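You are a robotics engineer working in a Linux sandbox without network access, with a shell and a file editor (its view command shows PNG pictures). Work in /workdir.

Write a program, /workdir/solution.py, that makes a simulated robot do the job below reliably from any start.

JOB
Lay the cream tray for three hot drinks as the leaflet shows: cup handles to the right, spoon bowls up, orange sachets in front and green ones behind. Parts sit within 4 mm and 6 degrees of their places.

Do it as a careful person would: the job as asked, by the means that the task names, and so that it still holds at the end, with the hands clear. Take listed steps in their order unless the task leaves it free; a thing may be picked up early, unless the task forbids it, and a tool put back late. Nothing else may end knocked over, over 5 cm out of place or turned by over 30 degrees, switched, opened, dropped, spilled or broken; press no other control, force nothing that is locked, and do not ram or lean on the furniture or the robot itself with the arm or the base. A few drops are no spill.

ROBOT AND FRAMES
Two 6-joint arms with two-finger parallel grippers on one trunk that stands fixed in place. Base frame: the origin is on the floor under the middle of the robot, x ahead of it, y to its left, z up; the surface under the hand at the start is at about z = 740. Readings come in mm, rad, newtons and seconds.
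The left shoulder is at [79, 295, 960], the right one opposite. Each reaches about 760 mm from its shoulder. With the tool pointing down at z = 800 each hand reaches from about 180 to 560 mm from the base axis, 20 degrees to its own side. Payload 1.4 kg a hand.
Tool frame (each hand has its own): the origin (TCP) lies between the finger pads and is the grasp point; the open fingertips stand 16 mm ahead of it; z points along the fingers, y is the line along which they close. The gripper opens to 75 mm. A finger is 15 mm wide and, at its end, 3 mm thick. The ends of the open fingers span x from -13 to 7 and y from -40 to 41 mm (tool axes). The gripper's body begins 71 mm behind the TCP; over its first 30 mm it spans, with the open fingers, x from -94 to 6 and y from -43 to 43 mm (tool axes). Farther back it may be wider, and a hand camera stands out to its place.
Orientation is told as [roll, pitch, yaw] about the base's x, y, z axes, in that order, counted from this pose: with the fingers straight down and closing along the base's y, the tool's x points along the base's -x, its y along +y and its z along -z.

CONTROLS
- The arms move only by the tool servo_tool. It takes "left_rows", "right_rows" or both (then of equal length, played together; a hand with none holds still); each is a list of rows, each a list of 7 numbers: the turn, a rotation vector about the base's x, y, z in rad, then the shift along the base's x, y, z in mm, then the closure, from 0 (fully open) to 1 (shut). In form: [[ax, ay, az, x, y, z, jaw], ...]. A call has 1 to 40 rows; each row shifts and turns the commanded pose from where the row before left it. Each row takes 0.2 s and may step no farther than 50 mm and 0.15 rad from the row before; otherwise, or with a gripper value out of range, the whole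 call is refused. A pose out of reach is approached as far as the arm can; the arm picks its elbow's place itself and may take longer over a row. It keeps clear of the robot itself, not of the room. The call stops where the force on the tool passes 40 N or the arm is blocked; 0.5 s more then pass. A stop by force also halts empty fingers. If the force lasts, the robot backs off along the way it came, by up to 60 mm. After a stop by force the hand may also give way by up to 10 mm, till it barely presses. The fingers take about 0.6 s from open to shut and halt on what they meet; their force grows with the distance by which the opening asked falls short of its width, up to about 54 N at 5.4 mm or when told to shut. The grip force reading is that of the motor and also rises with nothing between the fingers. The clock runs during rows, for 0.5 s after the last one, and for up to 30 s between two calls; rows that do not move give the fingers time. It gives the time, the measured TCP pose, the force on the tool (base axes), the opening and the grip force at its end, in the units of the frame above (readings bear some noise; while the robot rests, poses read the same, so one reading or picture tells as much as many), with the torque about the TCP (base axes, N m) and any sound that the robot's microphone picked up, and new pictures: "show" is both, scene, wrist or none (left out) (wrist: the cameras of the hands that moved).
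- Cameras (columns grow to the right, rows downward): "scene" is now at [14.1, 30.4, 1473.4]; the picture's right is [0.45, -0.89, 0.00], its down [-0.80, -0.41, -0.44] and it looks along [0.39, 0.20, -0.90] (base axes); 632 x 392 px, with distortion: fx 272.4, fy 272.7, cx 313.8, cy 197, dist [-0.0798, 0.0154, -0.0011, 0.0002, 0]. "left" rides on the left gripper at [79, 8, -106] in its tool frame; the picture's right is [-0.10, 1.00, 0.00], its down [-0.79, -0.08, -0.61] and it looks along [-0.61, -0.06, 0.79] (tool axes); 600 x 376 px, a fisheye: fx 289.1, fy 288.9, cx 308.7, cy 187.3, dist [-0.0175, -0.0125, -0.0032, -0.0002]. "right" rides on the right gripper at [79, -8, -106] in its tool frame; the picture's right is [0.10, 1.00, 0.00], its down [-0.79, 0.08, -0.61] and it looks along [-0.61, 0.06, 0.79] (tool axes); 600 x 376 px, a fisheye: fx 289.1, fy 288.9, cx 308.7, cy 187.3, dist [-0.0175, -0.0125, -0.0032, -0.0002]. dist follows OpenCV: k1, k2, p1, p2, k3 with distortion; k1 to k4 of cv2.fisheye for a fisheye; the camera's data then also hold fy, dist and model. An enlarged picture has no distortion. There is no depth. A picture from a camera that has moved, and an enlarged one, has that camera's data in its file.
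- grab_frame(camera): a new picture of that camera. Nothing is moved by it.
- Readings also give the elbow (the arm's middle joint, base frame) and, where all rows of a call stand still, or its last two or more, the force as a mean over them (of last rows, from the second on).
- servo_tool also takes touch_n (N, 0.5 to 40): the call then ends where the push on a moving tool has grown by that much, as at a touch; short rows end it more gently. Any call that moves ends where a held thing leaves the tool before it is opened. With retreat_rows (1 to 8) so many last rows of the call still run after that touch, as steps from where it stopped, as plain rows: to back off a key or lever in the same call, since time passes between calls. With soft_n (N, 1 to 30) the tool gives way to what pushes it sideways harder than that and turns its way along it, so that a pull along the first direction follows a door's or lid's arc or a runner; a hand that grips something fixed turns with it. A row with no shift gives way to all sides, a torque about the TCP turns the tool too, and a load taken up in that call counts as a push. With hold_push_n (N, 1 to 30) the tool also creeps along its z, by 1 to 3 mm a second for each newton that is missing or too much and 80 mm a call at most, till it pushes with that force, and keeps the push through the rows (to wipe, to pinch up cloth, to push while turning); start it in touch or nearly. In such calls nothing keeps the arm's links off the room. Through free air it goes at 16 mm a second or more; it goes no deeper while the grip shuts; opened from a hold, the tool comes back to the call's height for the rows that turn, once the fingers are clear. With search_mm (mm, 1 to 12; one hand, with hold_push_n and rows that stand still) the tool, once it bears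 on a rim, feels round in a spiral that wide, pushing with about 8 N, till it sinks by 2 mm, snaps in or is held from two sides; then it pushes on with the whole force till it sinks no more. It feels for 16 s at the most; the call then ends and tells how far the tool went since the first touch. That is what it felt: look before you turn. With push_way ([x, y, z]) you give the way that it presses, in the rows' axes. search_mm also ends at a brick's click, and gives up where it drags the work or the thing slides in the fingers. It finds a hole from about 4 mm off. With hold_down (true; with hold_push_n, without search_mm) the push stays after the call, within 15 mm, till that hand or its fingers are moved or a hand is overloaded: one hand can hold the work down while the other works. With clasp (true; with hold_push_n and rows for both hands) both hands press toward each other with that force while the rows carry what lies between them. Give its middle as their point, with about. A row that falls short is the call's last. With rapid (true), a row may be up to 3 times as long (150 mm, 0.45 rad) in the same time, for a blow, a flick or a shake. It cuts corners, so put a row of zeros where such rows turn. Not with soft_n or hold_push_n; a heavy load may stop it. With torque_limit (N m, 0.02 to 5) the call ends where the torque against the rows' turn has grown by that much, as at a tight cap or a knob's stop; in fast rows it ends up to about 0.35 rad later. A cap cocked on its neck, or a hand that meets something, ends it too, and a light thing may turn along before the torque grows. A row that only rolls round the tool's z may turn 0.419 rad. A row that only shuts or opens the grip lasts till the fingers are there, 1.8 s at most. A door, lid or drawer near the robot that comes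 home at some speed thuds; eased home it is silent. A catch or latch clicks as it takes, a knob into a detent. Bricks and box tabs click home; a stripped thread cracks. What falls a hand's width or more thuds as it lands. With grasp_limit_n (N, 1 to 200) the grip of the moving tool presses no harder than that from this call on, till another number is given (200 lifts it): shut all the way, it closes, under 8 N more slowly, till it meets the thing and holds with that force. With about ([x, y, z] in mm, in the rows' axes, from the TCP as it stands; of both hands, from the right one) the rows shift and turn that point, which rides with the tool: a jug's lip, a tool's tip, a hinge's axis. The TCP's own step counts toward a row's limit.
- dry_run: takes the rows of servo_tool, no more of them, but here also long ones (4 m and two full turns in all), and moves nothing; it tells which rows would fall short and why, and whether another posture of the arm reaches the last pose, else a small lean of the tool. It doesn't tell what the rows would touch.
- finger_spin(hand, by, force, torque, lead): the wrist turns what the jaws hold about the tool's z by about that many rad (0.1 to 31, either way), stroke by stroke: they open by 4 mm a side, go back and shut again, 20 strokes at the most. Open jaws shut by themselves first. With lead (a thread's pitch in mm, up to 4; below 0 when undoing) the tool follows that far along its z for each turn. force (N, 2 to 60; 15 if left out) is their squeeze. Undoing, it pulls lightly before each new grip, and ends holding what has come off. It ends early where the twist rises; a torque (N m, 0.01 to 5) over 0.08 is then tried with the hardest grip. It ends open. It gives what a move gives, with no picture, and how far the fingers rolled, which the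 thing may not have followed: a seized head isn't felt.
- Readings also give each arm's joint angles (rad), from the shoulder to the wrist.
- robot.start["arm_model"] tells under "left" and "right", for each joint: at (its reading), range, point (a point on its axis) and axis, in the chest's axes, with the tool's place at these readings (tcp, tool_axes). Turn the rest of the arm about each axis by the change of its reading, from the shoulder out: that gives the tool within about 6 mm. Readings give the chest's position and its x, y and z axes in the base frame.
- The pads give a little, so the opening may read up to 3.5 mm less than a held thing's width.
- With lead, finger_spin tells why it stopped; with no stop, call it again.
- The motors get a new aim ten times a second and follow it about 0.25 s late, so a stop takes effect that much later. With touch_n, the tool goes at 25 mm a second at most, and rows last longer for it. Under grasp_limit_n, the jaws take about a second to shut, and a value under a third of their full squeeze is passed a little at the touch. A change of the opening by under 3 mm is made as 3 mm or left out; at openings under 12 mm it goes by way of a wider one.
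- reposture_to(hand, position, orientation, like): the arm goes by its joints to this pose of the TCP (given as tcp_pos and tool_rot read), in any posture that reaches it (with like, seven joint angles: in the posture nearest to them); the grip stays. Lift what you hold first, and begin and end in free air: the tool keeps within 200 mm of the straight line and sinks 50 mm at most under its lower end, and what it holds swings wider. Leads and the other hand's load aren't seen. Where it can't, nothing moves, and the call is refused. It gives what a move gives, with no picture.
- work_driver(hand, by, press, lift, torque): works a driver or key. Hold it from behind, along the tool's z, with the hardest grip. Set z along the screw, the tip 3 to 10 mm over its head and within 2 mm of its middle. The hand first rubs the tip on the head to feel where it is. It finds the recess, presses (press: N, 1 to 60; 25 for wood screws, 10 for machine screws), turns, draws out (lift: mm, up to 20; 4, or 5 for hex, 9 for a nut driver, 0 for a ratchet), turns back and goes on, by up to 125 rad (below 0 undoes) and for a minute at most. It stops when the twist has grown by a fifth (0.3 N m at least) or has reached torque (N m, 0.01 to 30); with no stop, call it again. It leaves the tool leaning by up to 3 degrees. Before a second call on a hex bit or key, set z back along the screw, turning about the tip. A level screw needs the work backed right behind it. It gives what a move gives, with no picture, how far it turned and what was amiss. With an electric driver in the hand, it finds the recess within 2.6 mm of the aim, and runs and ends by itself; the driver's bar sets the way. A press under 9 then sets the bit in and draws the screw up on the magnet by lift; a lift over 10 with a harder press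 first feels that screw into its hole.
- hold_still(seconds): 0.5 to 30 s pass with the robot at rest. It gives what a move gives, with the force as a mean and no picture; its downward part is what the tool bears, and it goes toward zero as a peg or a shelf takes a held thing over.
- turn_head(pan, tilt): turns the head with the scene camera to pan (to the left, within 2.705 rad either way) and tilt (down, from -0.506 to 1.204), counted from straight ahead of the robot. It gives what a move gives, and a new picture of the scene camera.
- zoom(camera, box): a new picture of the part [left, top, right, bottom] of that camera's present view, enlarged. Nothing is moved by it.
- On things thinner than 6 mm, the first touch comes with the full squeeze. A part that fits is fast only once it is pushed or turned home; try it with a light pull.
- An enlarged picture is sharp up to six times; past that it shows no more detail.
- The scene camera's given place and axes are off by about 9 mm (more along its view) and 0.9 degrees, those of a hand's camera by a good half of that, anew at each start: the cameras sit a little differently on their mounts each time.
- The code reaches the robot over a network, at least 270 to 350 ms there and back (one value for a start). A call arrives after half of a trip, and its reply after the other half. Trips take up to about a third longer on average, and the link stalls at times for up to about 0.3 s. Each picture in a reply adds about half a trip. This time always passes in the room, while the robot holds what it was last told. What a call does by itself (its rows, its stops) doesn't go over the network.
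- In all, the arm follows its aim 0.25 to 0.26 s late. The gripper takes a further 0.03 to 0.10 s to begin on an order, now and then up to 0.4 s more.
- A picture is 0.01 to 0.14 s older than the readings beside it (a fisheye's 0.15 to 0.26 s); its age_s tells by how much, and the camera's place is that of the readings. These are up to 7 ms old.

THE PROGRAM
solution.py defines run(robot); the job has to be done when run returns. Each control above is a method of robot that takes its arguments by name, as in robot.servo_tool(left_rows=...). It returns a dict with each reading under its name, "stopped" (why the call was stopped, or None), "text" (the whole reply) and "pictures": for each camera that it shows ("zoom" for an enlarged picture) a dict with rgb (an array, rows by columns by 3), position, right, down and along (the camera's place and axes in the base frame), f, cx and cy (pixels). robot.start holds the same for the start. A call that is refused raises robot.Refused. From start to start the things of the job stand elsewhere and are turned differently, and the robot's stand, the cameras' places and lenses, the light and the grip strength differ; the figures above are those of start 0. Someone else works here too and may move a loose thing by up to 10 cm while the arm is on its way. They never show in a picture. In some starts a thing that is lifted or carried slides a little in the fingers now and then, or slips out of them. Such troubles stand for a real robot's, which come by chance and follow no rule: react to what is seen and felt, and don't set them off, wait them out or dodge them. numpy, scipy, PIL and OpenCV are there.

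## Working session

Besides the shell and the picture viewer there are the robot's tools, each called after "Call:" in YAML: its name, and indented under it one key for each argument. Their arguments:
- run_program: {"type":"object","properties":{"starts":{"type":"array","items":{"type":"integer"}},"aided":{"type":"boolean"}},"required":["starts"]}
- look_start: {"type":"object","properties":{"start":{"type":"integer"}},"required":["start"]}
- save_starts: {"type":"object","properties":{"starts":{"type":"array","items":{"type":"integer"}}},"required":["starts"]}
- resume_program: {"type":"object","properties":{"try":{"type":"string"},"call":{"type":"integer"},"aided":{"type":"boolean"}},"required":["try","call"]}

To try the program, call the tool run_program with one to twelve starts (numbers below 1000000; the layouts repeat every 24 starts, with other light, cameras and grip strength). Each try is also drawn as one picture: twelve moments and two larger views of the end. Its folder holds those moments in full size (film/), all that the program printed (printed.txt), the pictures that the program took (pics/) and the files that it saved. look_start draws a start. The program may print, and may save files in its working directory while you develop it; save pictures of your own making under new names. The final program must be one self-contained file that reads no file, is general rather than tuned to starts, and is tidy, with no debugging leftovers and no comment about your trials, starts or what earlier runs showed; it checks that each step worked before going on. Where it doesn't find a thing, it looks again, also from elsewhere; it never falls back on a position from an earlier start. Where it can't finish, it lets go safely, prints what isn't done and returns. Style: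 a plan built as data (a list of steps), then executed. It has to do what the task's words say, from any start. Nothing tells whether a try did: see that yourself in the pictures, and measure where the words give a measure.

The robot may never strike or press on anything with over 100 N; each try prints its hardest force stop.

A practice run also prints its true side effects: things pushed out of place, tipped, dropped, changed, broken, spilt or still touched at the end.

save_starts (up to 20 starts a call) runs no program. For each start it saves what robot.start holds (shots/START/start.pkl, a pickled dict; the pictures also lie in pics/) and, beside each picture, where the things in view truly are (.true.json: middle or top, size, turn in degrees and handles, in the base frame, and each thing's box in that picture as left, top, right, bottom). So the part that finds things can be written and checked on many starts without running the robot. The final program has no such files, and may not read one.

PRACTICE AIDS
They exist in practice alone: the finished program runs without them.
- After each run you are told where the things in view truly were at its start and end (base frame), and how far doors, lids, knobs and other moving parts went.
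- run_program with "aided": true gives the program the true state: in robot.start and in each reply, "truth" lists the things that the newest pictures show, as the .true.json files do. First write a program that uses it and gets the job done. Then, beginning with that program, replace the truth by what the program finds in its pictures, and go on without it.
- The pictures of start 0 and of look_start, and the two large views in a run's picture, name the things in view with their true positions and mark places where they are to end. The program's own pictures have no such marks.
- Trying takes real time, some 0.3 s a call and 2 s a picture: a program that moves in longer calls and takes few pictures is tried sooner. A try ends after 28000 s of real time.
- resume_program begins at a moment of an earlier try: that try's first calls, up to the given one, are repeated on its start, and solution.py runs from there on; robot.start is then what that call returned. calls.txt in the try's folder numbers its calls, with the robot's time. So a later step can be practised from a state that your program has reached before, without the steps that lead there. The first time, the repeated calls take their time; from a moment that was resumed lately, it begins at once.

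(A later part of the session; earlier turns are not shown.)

View /workdir/m.png

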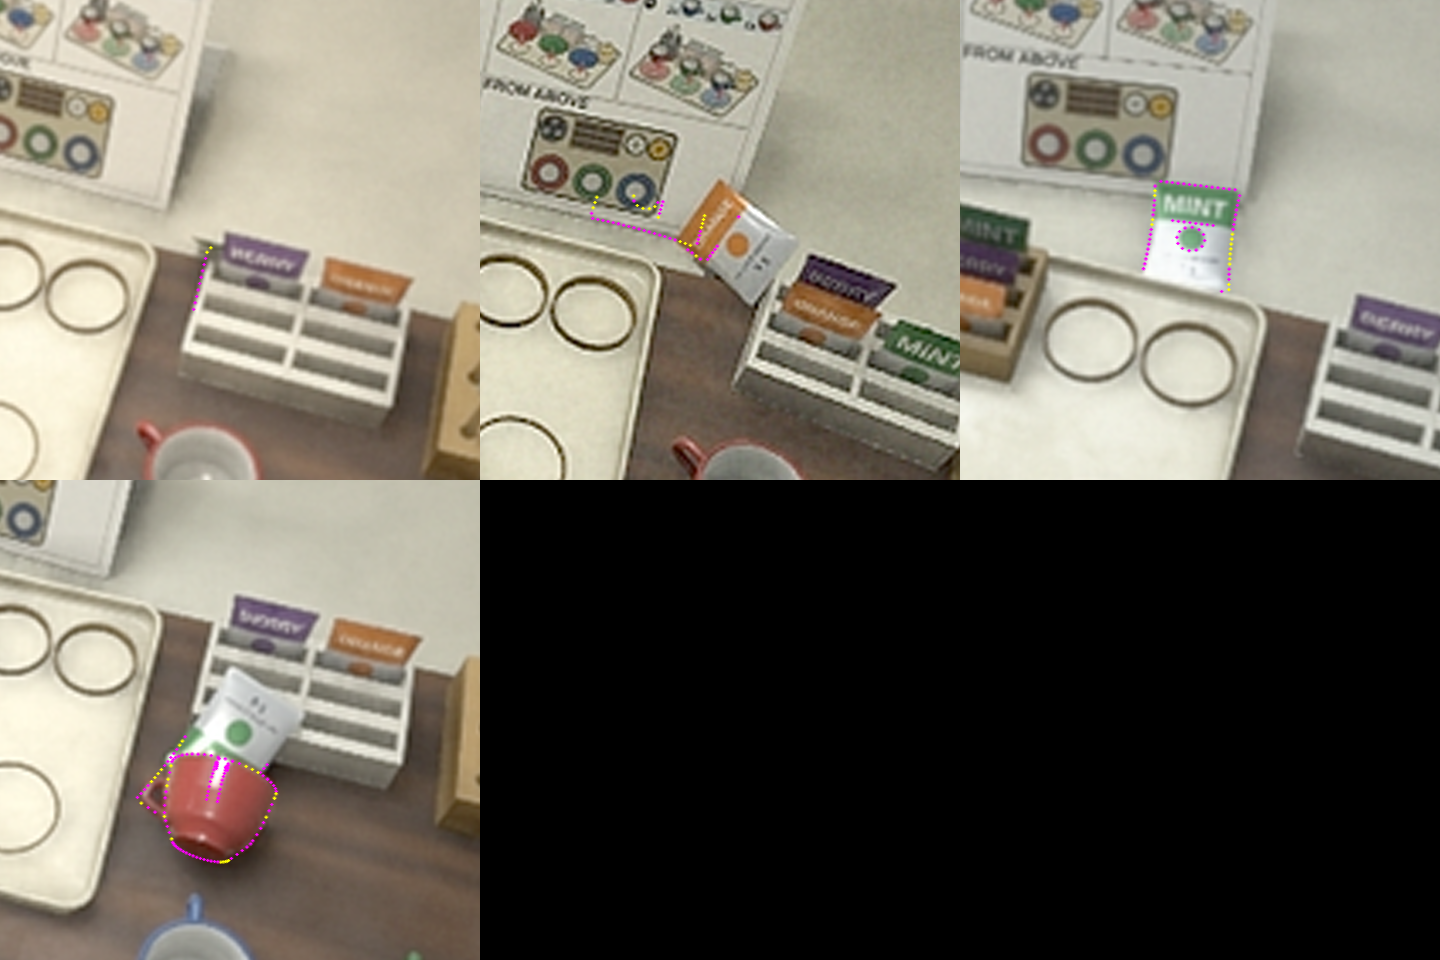

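```bash
cd /workdir; cp -r src src_bak_0800; wc -l src/*.py; cat src/h_run.py; cat src/g_skills.py
```

```text
    95 src/a_geom.py
   297 src/b_arm.py
   253 src/c_view.py
   572 src/d_shapes.py
   551 src/e_world.py
   320 src/f_plan.py
   309 src/g_skills.py
   310 src/h_run.py
  2707 total


# ------------------------------------------------------------------ the job

ROUGH, FINE, FINEST = (6.5, 12.0), (3.0, 4.5), (1.6, 2.5)      # mm and degrees that are aimed at
ALLOWED = (3.8, 5.7)                                            # and those that will do in the end
MOST_MOVES = 9


@dataclass(eq=False)
class Step:
    """Bring a thing of this name to a pose in the frame of its support."""
    name: str
    support: str
    pose: np.ndarray
    rim: float
    lift: float = 35.0
    period: float = 0.0
    aim: tuple = FINE
    patience: int = 2       # how often it is placed for the sake of that aim


def make_plan():
    def on_tray(xy):
        return shift(*xy, TRAY.FLOOR)
    slots, drinks = slot_places(*TRAY.RACK), ("blue", "green", "red")
    rows = ("orange", "orange", "purple", "purple", "green", "green")

    def cutlery(aim):
        yield Step("holder", "tray", on_tray(TRAY.HOLDER_RING), 6.2, period=120, aim=aim, patience=5)
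        for tube in HOLDER.TUBES:
            yield Step("spoon", "holder", tube @ shift(z=HOLDER.FLOOR), HOLDER.TUBE_TOP - HOLDER.FLOOR, HOLDER.wall, 360)
    return [*(Step(rows[i] + " sachet", "tray", on_tray(slots[i]), 33.4, 92, 360) for i in (5, 3, 1, 4, 2, 0)),
            *cutlery(ROUGH),        # the spoons push the holder about as they go in,
            *cutlery(FINEST),       # so it is set right when all are in
            *(Step(colour + " jar", "tray", on_tray(ring), 6.1) for colour, ring in TRAY.JAR_RINGS.items()),
            *(Step(colour + " lid", colour + " jar", shift(z=JAR.HEIGHT - LID.SEAT), LID.SEAT) for colour in TRAY.JAR_RINGS),
            *(Step(colour + " saucer", "tray", on_tray(TRAY.SAUCER_RINGS[colour]), 2.1) for colour in drinks),
            *(Step(colour + " cup", colour + " saucer", upright(0, 0, SAUCER.WELL, -90), 2.7, 40, 360) for colour in drinks[::-1])]


INVENTORY = [("box", FULL_BOX, WHITE), ("stand", STAND, ANY),
             *((f"{colour} {kind}", shape, COLOURS[colour]) for kind, shape in (("cup", CUP), ("saucer", SAUCER))
               for colour in ("red", "green", "blue")),
             ("holder", HOLDER, BLACK),
             *((f"{colour} {kind}", shape, COLOURS[colour]) for kind, shape in (("jar", JAR), ("lid", LID))
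               for colour in ("yellow", "white"))]


class Job:
    """Works through a plan, always at the first step that the table does not show to be done."""

    def __init__(self, robot, plan):
        self.plan, self.arms = plan, [Arm(robot, "left"), Arm(robot, "right")]
        self.world = World(robot, self.arms)
        self.hands, self.moves, self.placings = Hands(self.world), Counter(), Counter()
        self.measured = []      # the things that have been measured since the last move
        self.troubles = (Trouble, robot.Refused, ValueError)

    def named(self, name):
        return [thing for thing in self.world.things if thing.name == name and not thing.lost]

    def survey(self):
        """Find everything with the head's camera, calibrate the hands, and look with them for what is still missing."""
        world = self.world
        for arm in self.arms:
            arm.swing([PARKED[arm.name]])
        world.find_tray()
        world.find_plate()
        world.search(world.expect("leaflet", LEAFLET, ANY), [world.zoom(apply(world.tray.pose, [250, 0, 110]), 400)],
                     world.tray.pose[:2, 3] + [[120, -100], [300, 100]])
        world.look_over()
        for entry in INVENTORY:
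            world.search(world.expect(*entry), world.panorama)
            self.unpack()
        for arm in self.arms:
            self.hands.calibrate(arm)

    def unpack(self):
        """Add the sachets and the spoons once the box and the stand are found."""
        for box in self.named("box"):
            if box.shape is FULL_BOX:
                self.world.find_sachets(box)
        for stand in self.named("stand"):
            if not any(thing.shape is SPOON for thing in self.world.things):
                self.world.find_spoons(stand)

    def review(self):
        """Check that everything is where it is believed to be, and look for whatever is not."""
        world = self.world
        world.look_over()
        things = sorted((thing for thing in world.things if thing.shape is not LEAFLET), key=lambda thing: thing.level)
        for thing in things:
            if thing.lost or thing in [arm.held for arm in self.arms]:
                continue
            agreement = world.agreement(thing, world.panorama)
            if agreement < BORNE_OUT:
                note("MOVED", thing.name, agreement)
                before = thing.local, thing.covariance, thing.support
                thing.lose()
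                if not self.find(thing, max(BORNE_OUT, agreement + 0.2)) and agreement > 0.35:
                    thing.local, thing.covariance, thing.support = before
        for thing in things:
            if thing.lost and not thing.support and not self.find(thing):
                self.hands.look_about(thing)
            if not thing.lost and not thing.fallen:
                thing.backdrop = world.panorama
        self.unpack()

    def find(self, thing, least=BORNE_OUT):
        """Look for a lost thing: in the places near where it was, then round that spot, then everywhere."""
        world, spot = self.world, thing.last[:2, 3]
        places = [place for place in self.nests(thing) if norm(place.poses()[0][:2, 3] - spot) < 80]
        quality, T, support = world.search_at(thing, places)
        near = np.clip(spot + [[-150], [150]], *WORK_AREA)
        if quality > 0.8 or not world.search(thing, [world.zoom(np.r_[spot, MAT], 230)], near, max(least, quality)):
            if quality > least + 0.08:
                thing.put(T, SEEN_FROM_AFAR, support)
            else:
                world.search(thing, world.panorama, WORK_AREA, least)
        note("FOUND", thing.name, not thing.lost, thing.pose[:3, 3], tilt_of(thing.pose), thing.last[:3, 3])
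        return not thing.lost

    def place(self, step):
        """The step's place, turned as the tray is as far as its support allows; None if that is not known."""
        for support in self.named(step.support):
            twist, period = yaw_of(self.world.tray.pose) - yaw_of(support.pose), support.shape.period
            local = turn(Z, twist - wrap(twist, period) if period else twist) @ step.pose
            return Place(support, local, step.rim, step.lift, step.period)
        return None

    def nests(self, thing):
        """The free places in which a thing of this shape can stand."""
        tray, kind = self.world.tray, thing.name.split()[-1]
        places = [self.place(step) for step in self.plan if step.name.endswith(kind)]
        if thing.shape is SACHET:
            places += [Place(box, shift(x, y, BOX.FLOOR), 33.8, SACHET.lift, 360)
                       for box in self.named("box") for x, y in slot_places(0, 0)]
        elif thing.shape is SPOON:
            places = [replace(place, period=30) for place in places if place]
            places += [Place(stand, shift(x, 0, STAND.FLOOR), 41.5, SPOON.lift, 30)
                       for stand in self.named("stand") for x in STAND.HOLES]
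        elif thing.shape is CUP:
            places = [replace(place, period=45) for place in places if place]
        elif thing.shape.tips:
            places += [Place(tray, shift(*ring, TRAY.FLOOR), 2.1) for ring in TRAY.SAUCER_RINGS.values()]
        others = [other for other in self.world.things if other.shape.tips and other is not thing]
        return [place for place in places if place and all(
            other is place.support or norm(other.pose[:3, 3] - place.poses()[0][:3, 3]) > 15 for other in others)]

    def occupant(self, step):
        place = self.place(step)
        return next((thing for thing in self.named(step.name) if place and place.holds(thing)), None)

    def error(self, step):
        """By how many mm and degrees the step's thing is off: on its support, and at last also on the tray."""
        thing, place = self.occupant(step), self.place(step)
        if thing is None:
            return np.full(2, np.inf)
        on_tray = [Place(self.world.tray, below.pose @ step.pose, period=step.period)
                   for below in self.plan[:self.plan.index(step)] if below.name == step.support and below.aim is not ROUGH]
        return np.max([each.error(thing) for each in (place, *on_tray)], axis=0)

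    def is_done(self, step):
        riders = self.world.load(self.occupant(step))[1:]
        worth_refining = self.placings[step] < step.patience and all(rider.shape.slim for rider in riders)
        return np.all(self.error(step) < np.maximum(step.aim, 0 if worth_refining else ALLOWED))

    def next_step(self):
        """The first step that is not done; one that is only not exact is passed over when it has had its moves."""
        for step in self.plan:
            thing = self.occupant(step)
            if self.is_done(step) or thing and self.moves[step] >= MOST_MOVES:
                continue
            if thing and thing not in self.measured:
                self.measure(thing)
            if not self.is_done(step):
                return step
        return None

    def measure(self, thing):
        """Measure a thing that has been placed, along with a loose thing that carries it."""
        thing = thing.support if thing.support and thing.support.shape.tips else thing
        load = self.world.load(thing)
        closely = thing.fallen or load[-1].shape.slim and len(load) > 1
        if not (closely and self.attempt(self.hands.inspect, thing)):
            self.world.measure(thing)
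        self.measured += load

    def next_move(self, step, place):
        taken = [self.occupant(other) for other in self.plan]
        things = [self.occupant(step)] if self.occupant(step) else [t for t in self.named(step.name) if t not in taken]
        if not place or not things:
            raise Trouble(f"the {step.name if place else step.support} cannot be found")
        moves, planner = [], self.hands.planner
        for thing in [thing for thing in things if thing.fallen] or things:
            if thing.fallen:
                self.measure(thing)
            loaded = len(self.world.load(thing)) > 1
            if isinstance(thing.shape, Holder):
                thing.shape = FULL_HOLDER if loaded else HOLDER
            nearly_right = place.holds(thing) and place.error(thing)[1] < 18
            if thing.shape.adjustable and nearly_right and (loaded or self.moves[step] % 3):
                moves += [planner.adjustment(arm, thing, place) for arm in self.arms]
                if np.isfinite(min(moves).cost):
                    break
            stations = [nest for nest in self.nests(thing) if not nest.holds(thing)]
            if thing.shape is SPOON:
                stations = [replace(place, period=30)] + [nest for nest in stations if thing.fallen and nest.support.shape is STAND]
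            moves.append(planner.route(thing, place, stations))
        move = min(moves)
        if not np.isfinite(move.cost):
            if not move.thing.support:
                move.thing.lose()
                self.hands.look_about(move.thing)
            raise Trouble(f"there is no way to bring the {step.name} to its place")
        note("route", move.thing.name, round(move.cost, 1), move.arm.name, move.goal is place, "A" if move.in_place else move.passed)
        return move

    def carry_out(self, step):
        """Make one move toward a step."""
        hands, place = self.hands, self.place(step)
        move = self.next_move(step, place)
        thing, self.measured = move.thing, []
        origin = next((nest for nest in self.nests(thing) if nest.holds(thing)), None) or Place(
            self.world.tray, inverse(self.world.tray.pose) @ thing.pose, 0.0, thing.lift, 360 if thing.fallen else 15)
        try:
            if move.in_place:
                hands.adjust(move.arm, thing, move.grasp, place, move.in_place)
            else:
                hands.pick(move.arm, thing, move.grasp)
                hands.put(hands.hand_over(move.arm, move.goal) if move.passed else move.arm, move.goal)
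            self.placings[step] += move.goal is place
            for arm in self.arms:
                hands.park(arm)
            self.measure(thing)
            if move.goal is place and not self.is_done(step):
                hands.planner.failures.append(move)
        except self.troubles as trouble:
            note("TROUBLE", trouble)
            hands.planner.failures.append(move)
            self.recover(thing, move.goal, origin)

    def attempt(self, action, *arguments):
        """Whether the action runs without trouble."""
        try:
            action(*arguments)
        except self.troubles as trouble:
            note("TROUBLE again", trouble)
            return False
        return True

    def get_clear(self, shape):
        """Draw both hands back and park the empty ones. Returns the arm that still holds something, if one does."""
        for _ in range(3):
            for arm in sorted(self.arms, key=lambda arm: bool(arm.held)):
                self.attempt(self.hands.withdraw, arm, shape)
            if all([self.attempt(self.hands.park, arm) for arm in self.arms]):
                break
        return next((arm for arm in self.arms if arm.held), None)

    def recover(self, thing, goal, origin):
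        """Get the hands clear. If one still holds the thing, look about, and put it at its goal or else anywhere safe."""
        if not thing.support and not thing.lost and all(arm.held is not thing for arm in self.arms):
            thing.lose()
        arm = self.get_clear(thing.shape)
        if arm:
            self.attempt(self.review)
        for place, anyhow in ((goal, False), (origin, False), *((nest, True) for nest in [origin, *self.nests(thing)])):
            if arm and not place.support.lost:
                self.attempt(self.hands.put, arm, place, anyhow)
                arm = self.get_clear(thing.shape)
        if arm:
            self.attempt(self.hands.let_down, arm)
            self.get_clear(thing.shape)
        if thing.support:
            self.measure(thing)
        elif not thing.lost:
            thing.lose()

    def work(self):
        self.survey()
        while True:
            self.review()
            step = self.next_step()
            if step is None:
                for thing in filter(None, map(self.occupant, self.plan)):
                    if thing not in self.measured:
                        self.measure(thing)
                step = self.next_step()
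            if step is None or self.moves[step] >= MOST_MOVES:
                return
            self.moves[step] += 1
            note("=====", step.name, self.moves[step])
< truncated lines 305-351 >
...) for up in (0, 0.13)])
        clear = self.planner.gauge(arm, 0.15 * distance)(tools) >= ROOMY
        tools = tools[np.isfinite(strain(arm.angles(tools))) & clear]
        if len(tools):
            self.travel(arm, arm.angles(tools[0]), margin)
            return self.world.hand_view(arm)
        return None

    def calibrate(self, arm):
        """Look at the tray from several postures, to learn where the hand truly is."""
        looks = 0
        for (x, y), lean, roll in VIEWPOINTS:
            point = apply(self.world.tray.pose, (x, y + 45 * (arm.side - 1), 0))
            view = self.view_from_above(arm, point, lean, roll, margin=ROOMY + 25 * (looks < 2))
            if view and self.world.look_at_fingers(view) and not self.world.look(arm, view=view):
                self.world.balance(view)
                looks += 1
        self.park(arm)
        if looks < 2:
            raise Trouble(f"the {arm.name} hand does not see the tray")

    def look_about(self, thing):
        """Look for a lost thing with the hands' cameras, nearest to where it was first."""
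        for roll, spot in product((0, -60, 60), sorted(LOOKOUTS, key=lambda spot: norm(spot - thing.last[:2, 3]))):
            arm = self.world.arms[int(spot[1] < 0)]
            if thing.lost and not arm.held:
                self.park(self.world.other(arm))
                view = self.view_from_above(arm, np.array([*spot, MAT]), 5, roll, margin=ROOMY + 25)
                if view:
                    self.world.search(thing, [view], np.add(spot, [[-150, -190], [150, 190]]))
        for arm in self.world.arms:
            self.park(arm)

    def inspect(self, thing):
        """Measure a thing, and what stands in it, with a further picture from close above on either side."""
        arm, views = self.world.arms[int(thing.middle[1] < 0)], []
        point, steeper = (thing.middle, -10) if thing.fallen else (thing.middle + 45 * Z, 0)
        for side in (1, -1):
            for lean, roll, steep in CLOSE_VIEWPOINTS:
                with suppress(NoWay):
                    view = self.view_from_above(arm, point, lean, side * roll, 185, steep + steeper)
                    if view and not self.world.look(arm, view=view):
                        views.append(self.world.zoom(point, 80 + 30 * thing.fallen, view))
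                        break
        self.park(arm)
        self.world.measure(thing, views)

    def watch(self, arm, things=(), near=None, both=False, strict=True):
        """Look with the hand's camera, or with the head's too; what stands near a point helps to place the hand."""
        world, view = self.world, self.world.hand_view(arm)
        near = things[0].middle if near is None else near
        others = [t for t in world.things if t not in (*things, arm.held, world.tray) and t.shape is not LEAFLET]
        helpers = sorted((t for t in others if norm(t.middle - near) < 170), key=lambda t: norm(t.middle - near))[:5]
        if both or world.look(arm, things, helpers, view=view):
            missed = world.look(arm, things, helpers, [world.zoom(near, 165)], view)
            if missed and strict:
                raise Trouble(f"the {missed[0].name} is not where it should be")
        return view

    def check_round(self, view, but):
        """Before the hand that took this view goes down: make sure that no other thing near it has been moved."""
        world, spot = self.world, np.r_[view.arm.tool[:2, 3], MAT]
        things = [thing for thing in world.things if not thing.support and norm(thing.middle - spot) < 300
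                  and thing not in (*but, world.tray) and thing.shape is not LEAFLET and self.alarms[thing] < 2]
        views = [view, world.zoom(spot, 340)] if things else []
        for thing in things:
            if world.agreement(thing, views) < 0.2:
                self.alarms[thing] += 1
                thing.lose()
                raise Trouble(f"the {thing.name} has been moved")

    def approach(self, arm, thing, grasp, style, both=False, rotation=None):
        """Bring the open fingers round the thing, looking on the way. They are turned as it is, unless told how."""
        shape, arm.clasp = thing.shape, thing.shape.clasp(grasp)

        def target(distance):
            tool = lifted(thing.pose @ grasp, thing.pose[:3, 3], 0, style)
            return backed_off(arm.clasp.way_in, tool if rotation is None else pose(tool[:3, 3], rotation), distance, style)
        things = [thing, *([thing.support] if thing.support not in (None, self.world.tray) else [])]
        arm.open_to(arm.clasp.gap)
        self.travel(arm, arm.angles(target(shape.depth + HOVER)))
        self.check_round(self.watch(arm, things, both=True), things)
        arm.step(target(shape.depth + 14))
        self.watch(arm, things, both=both)
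        note("  approach", arm.miss(target(shape.depth + 14)))
        arm.creep(target, shape.depth + 14, shape.depth + 3, 6)
        arm.settle(target(shape.depth + 3), within=1.5)
        arm.creep(target, shape.depth + 3, 0, 7)
        self.watch(arm, things)
        arm.settle(target(0), within=0.9)
        note("  at", arm.miss(target(0)), arm.force)

    def take(self, arm, thing, grasp, turned):
        """Shut the fingers; they bring the thing to the turned pose, and centre it between them."""
        arm.squeeze(thing.shape.squeeze)
        note("  width", arm.width)
        if not max(arm.clasp.width - 4.5, 0.4) < arm.width < arm.clasp.width + 4:
            raise Trouble(f"the {arm.name} hand did not get the {thing.name}")
        if thing.shape.flat and thing.shape.across(grasp):      # held by its edges, it keeps its twist
            grasp = turn(Z, yaw_of(inverse(turned) @ arm.tool @ inverse(grasp))) @ grasp
        slip = difference(inverse(arm.tool) @ turned @ grasp, np.eye(4)) * SLIDING
        thing.put(turned, thing.shape.play)
        arm.held, arm.held_width = thing, arm.width
        arm.grip = arm.first_grip = nudged(np.eye(4), slip) @ inverse(grasp)
        arm.update()

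    def pick(self, arm, thing, grasp):
        costs = self.planner.taking(arm, thing, grasp[None])[..., 0]
        i, k = np.unravel_index(costs.argmin(), costs.shape)
        shape, lift = thing.shape, thing.lift
        style, twist = shape.styles[i], turn(Z, shape.twists[k])
        self.approach(arm, thing, twist @ grasp, style, rotation=(thing.pose @ grasp)[:3, :3] if thing.fallen else None)
        if thing.fallen and shape.flat:     # the fingertips go right down to what it lies on
            arm.follow([shift(z=-7) @ arm.command], 3)
            note("  pressed", arm.miss(thing.pose @ grasp), arm.force)
        self.take(arm, thing, grasp, lifted(thing.pose @ twist, thing.pose[:3, 3], 0, style))
        foot = thing.pose[:3, 3]
        start, clear = leaned(arm.tool, foot, -style.lean()), min(lift, 55 if shape.slim else 40)
        for low, high, stride in ((0, clear, 10), (clear, lift, 26))[:1 + (clear < lift)]:
            arm.creep(lambda height: lifted(start, foot, height, style), low, high, stride, arm.grip[:3, 3])
        self.watch(arm, near=thing.middle)

    def hand_over(self, giver, place):
        """Pass the held thing to the other hand, which is returned."""
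        thing, taker = giver.held, self.world.other(giver)
        onward = self.planner.leaving(taker, thing, place, thing.shape.grasps).min((0, 1))
        cost, chosen, meeting = self.planner.meeting(giver, inverse(giver.grip), taker, thing, onward)
        note("  meeting", cost)
        if not np.isfinite(cost):
            raise Trouble(f"the hands cannot pass the {thing.name}")
        grasp = thing.shape.grasps[chosen]
        self.travel(giver, giver.angles(meeting @ inverse(giver.grip)))
        self.watch(giver, near=thing.middle, both=True)
        thing.put(thing.pose, (2, 2, 2, 1, 1, 1))
        giver.held = None
        try:
            self.approach(taker, thing, grasp, thing.shape.styles[0], both=True)
            self.take(taker, thing, grasp, thing.pose)
        finally:
            giver.held = thing
        self.release(giver)
        self.watch(taker, near=thing.middle, both=True)
        with suppress(NoWay):       # if the taker is in the way, the giver waits where it is
            self.park(giver)
        return taker

    def put(self, arm, place, anyhow=False):
        """Set the held thing down at the place; `anyhow`, also if it cannot be seen or does not go in."""
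        thing, shape, foot = arm.held, arm.held.shape, arm.grip[:3, 3]
        costs = self.planner.leaving(arm, thing, place, inverse(arm.grip)[None])[..., 0]
        note("  put cost", costs.min(), costs.min(1))
        if not np.isfinite(costs.min()):
            raise Trouble(f"the {thing.name} cannot be put down with this grip")
        i, chosen = np.unravel_index(costs.argmin(), costs.shape)
        style, high, low, edge = shape.styles[i], place.rim + 16, place.rim + 7, place.rim + 2.5

        def target(height):
            seat = shift(shape.slant * style.lean()) @ place.poses()[chosen]
            return lifted(seat @ inverse(arm.grip), seat[:3, 3], height, style)

        def miss(height):
            return arm.miss(target(height), arm.grip[:3, 3])

        def watch(height, things=(), both=True):
            view = self.watch(arm, things, thing.middle, both, not anyhow)
            note("  lower", height, miss(height), arm.force, place)
            return view

        def line_up():
            arm.step(target(high + 4))
            arm.step(target(high))
            arm.creep(target, high, low, 5, foot)
            watch(low)
            if norm(miss(low)[3:]) > 2.0:
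                arm.step(target(low))
            arm.creep(target, low, edge, 3, foot)
            arm.settle(target(edge), foot)
            note("  at rim", miss(edge))

        def descend():
            marks = np.linspace(edge, 3, int(place.rim / 6) + 2)
            for upper, lower in zip(marks, marks[1:]):
                arm.creep(target, upper, lower, 6, foot, (0.4, 0.4, 0.3))
                if miss(lower)[2] < (-4 if arm.force[2] > 5 else -12):
                    return
            if shape.flat:
                arm.settle(target(3), foot)
            if not shape.slim:      # pressing on a slim thing would swing its foot aside
                arm.creep(target, 3, -2, 6, foot, (0.4, 0.4, 0))
        self.travel(arm, arm.angles(target(place.lift)))
        self.check_round(watch(place.lift, [place.support] * (place.support is not self.world.tray)), [thing, place.support])
        for last in (False, False, True):
            line_up()
            descend()
            watch(0, both=False)
            down = -miss(0)[2] < max(2.2, place.rim / 3)
            true = shape.slim or norm(miss(0)[:2]) < 2.2 and (shape.flat or place.error(thing)[1] < 3.2)
            if down and (true or last) or anyhow and last:
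                break
            arm.creep(target, -miss(0)[2], high, 12, foot)
        else:
            raise Trouble(f"the {thing.name} does not go down into its place")
        self.leave(arm, place, style)

    def adjust(self, arm, thing, grasp, place, style):
        """Set a thing right where it stands: a pinch straightens it, and with any other grasp the hand moves it."""
        if thing.shape.pinches(grasp):
            self.approach(arm, thing, grasp, style, rotation=(place.nearest(thing.pose) @ grasp)[:3, :3])
            seat = place.nearest(thing.pose)
            arm.step(seat @ grasp)
            arm.settle(seat @ grasp, within=0.5)
            note("  pinch", arm.miss(seat @ grasp))
            self.take(arm, thing, grasp, seat)
        else:
            self.approach(arm, thing, grasp, style)
            self.take(arm, thing, inverse(thing.pose) @ arm.tool, thing.pose)
            for last in (False, False, False, True):
                self.watch(arm, near=thing.middle)
                target = place.nearest(thing.pose) @ inverse(arm.grip)
                miss = arm.miss(target, arm.grip[:3, 3])
                note("  turn", miss, arm.force, place)
                if last or norm(miss[:2]) < 0.8 and norm(miss[3:]) < 1.3:
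                    break
                if norm(miss[3:]) > 1.0:
                    arm.step(target)
                arm.settle(target, arm.grip[:3, 3])
        self.leave(arm, place, style)

    def leave(self, arm, place, style):
        """Let go of the held thing at the place, and see how it stands."""
        thing = arm.held
        self.release(arm, style)
        place.receive(thing)
        self.watch(arm, [thing], both=True)
        place.seat(thing)
        note("placed", place, thing)

    def let_down(self, arm):
        """The last resort: lower the held thing until it bears on something, and let it go."""
        thing = arm.held
        height = apply(thing.pose, thing.shape.skin)[:, 2].min() - TABLE
        with suppress(Trouble):
            arm.follow([shift(z=-height) @ arm.command], 5, touch_n=12)
        if arm.held:
            self.release(arm)

    def release(self, arm, style=None):
        """Open the fingers and back them off: straight, if the arm reaches."""
        shape, start = arm.held.shape, raised(arm.tool, arm.held.shape.rise)
        arm.held = None
        arm.open_to(arm.clasp.gap, shape.rise)
        straight = [distance for distance in shape.depth + np.arange(4, HOVER + 1, 4)
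                    if strain(arm.angles(backed_off(arm.clasp.way_out, start, distance, shape.styles[0]))) < 5]
        style = shape.styles[0] if straight or not style else style
        arm.creep(lambda distance: backed_off(arm.clasp.way_out, start, distance, style), 0,
                  max(straight, default=shape.depth + HOVER), 9)
        note("  released", max(straight, default=0) - shape.depth)

    def withdraw(self, arm, shape):
        """Get the hand, with what it holds, out of a tight spot."""
        arm.play_rows([])
        if arm.parked:
            return
        if not arm.held and arm.closure == 1:
            arm.open_to(arm.clasp.gap)
        start, distances, options = arm.tool, np.arange(0, 111, 5.0), []

        def target(distance, style):
            if arm.held:
                return lifted(start, apply(start, arm.grip[:3, 3]), distance, style)
            return backed_off(arm.clasp.way_out if arm.clasp else -Z, start, distance, style)
        for i, style in enumerate(shape.styles[:2]):
            tools = np.array([target(distance, style) for distance in distances])
            gaps = self.planner.gauge(arm)(tools)
            usable = np.isfinite(strain(arm.angles(tools))) & (gaps > min(gaps[0], 0) - 6 - 20 * bool(arm.held))
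            merits = np.minimum(gaps, 15) - np.abs(distances - 50) / 20 - i
            options += [(merits[k], distances[k], i) for k in range(len(distances)) if usable[1:k + 1].all()]
        _, distance, i = max(options)
        arm.creep(lambda d: target(d, shape.styles[i]), 0, distance, 10, gain=(0.3, 0.3, 0))
```

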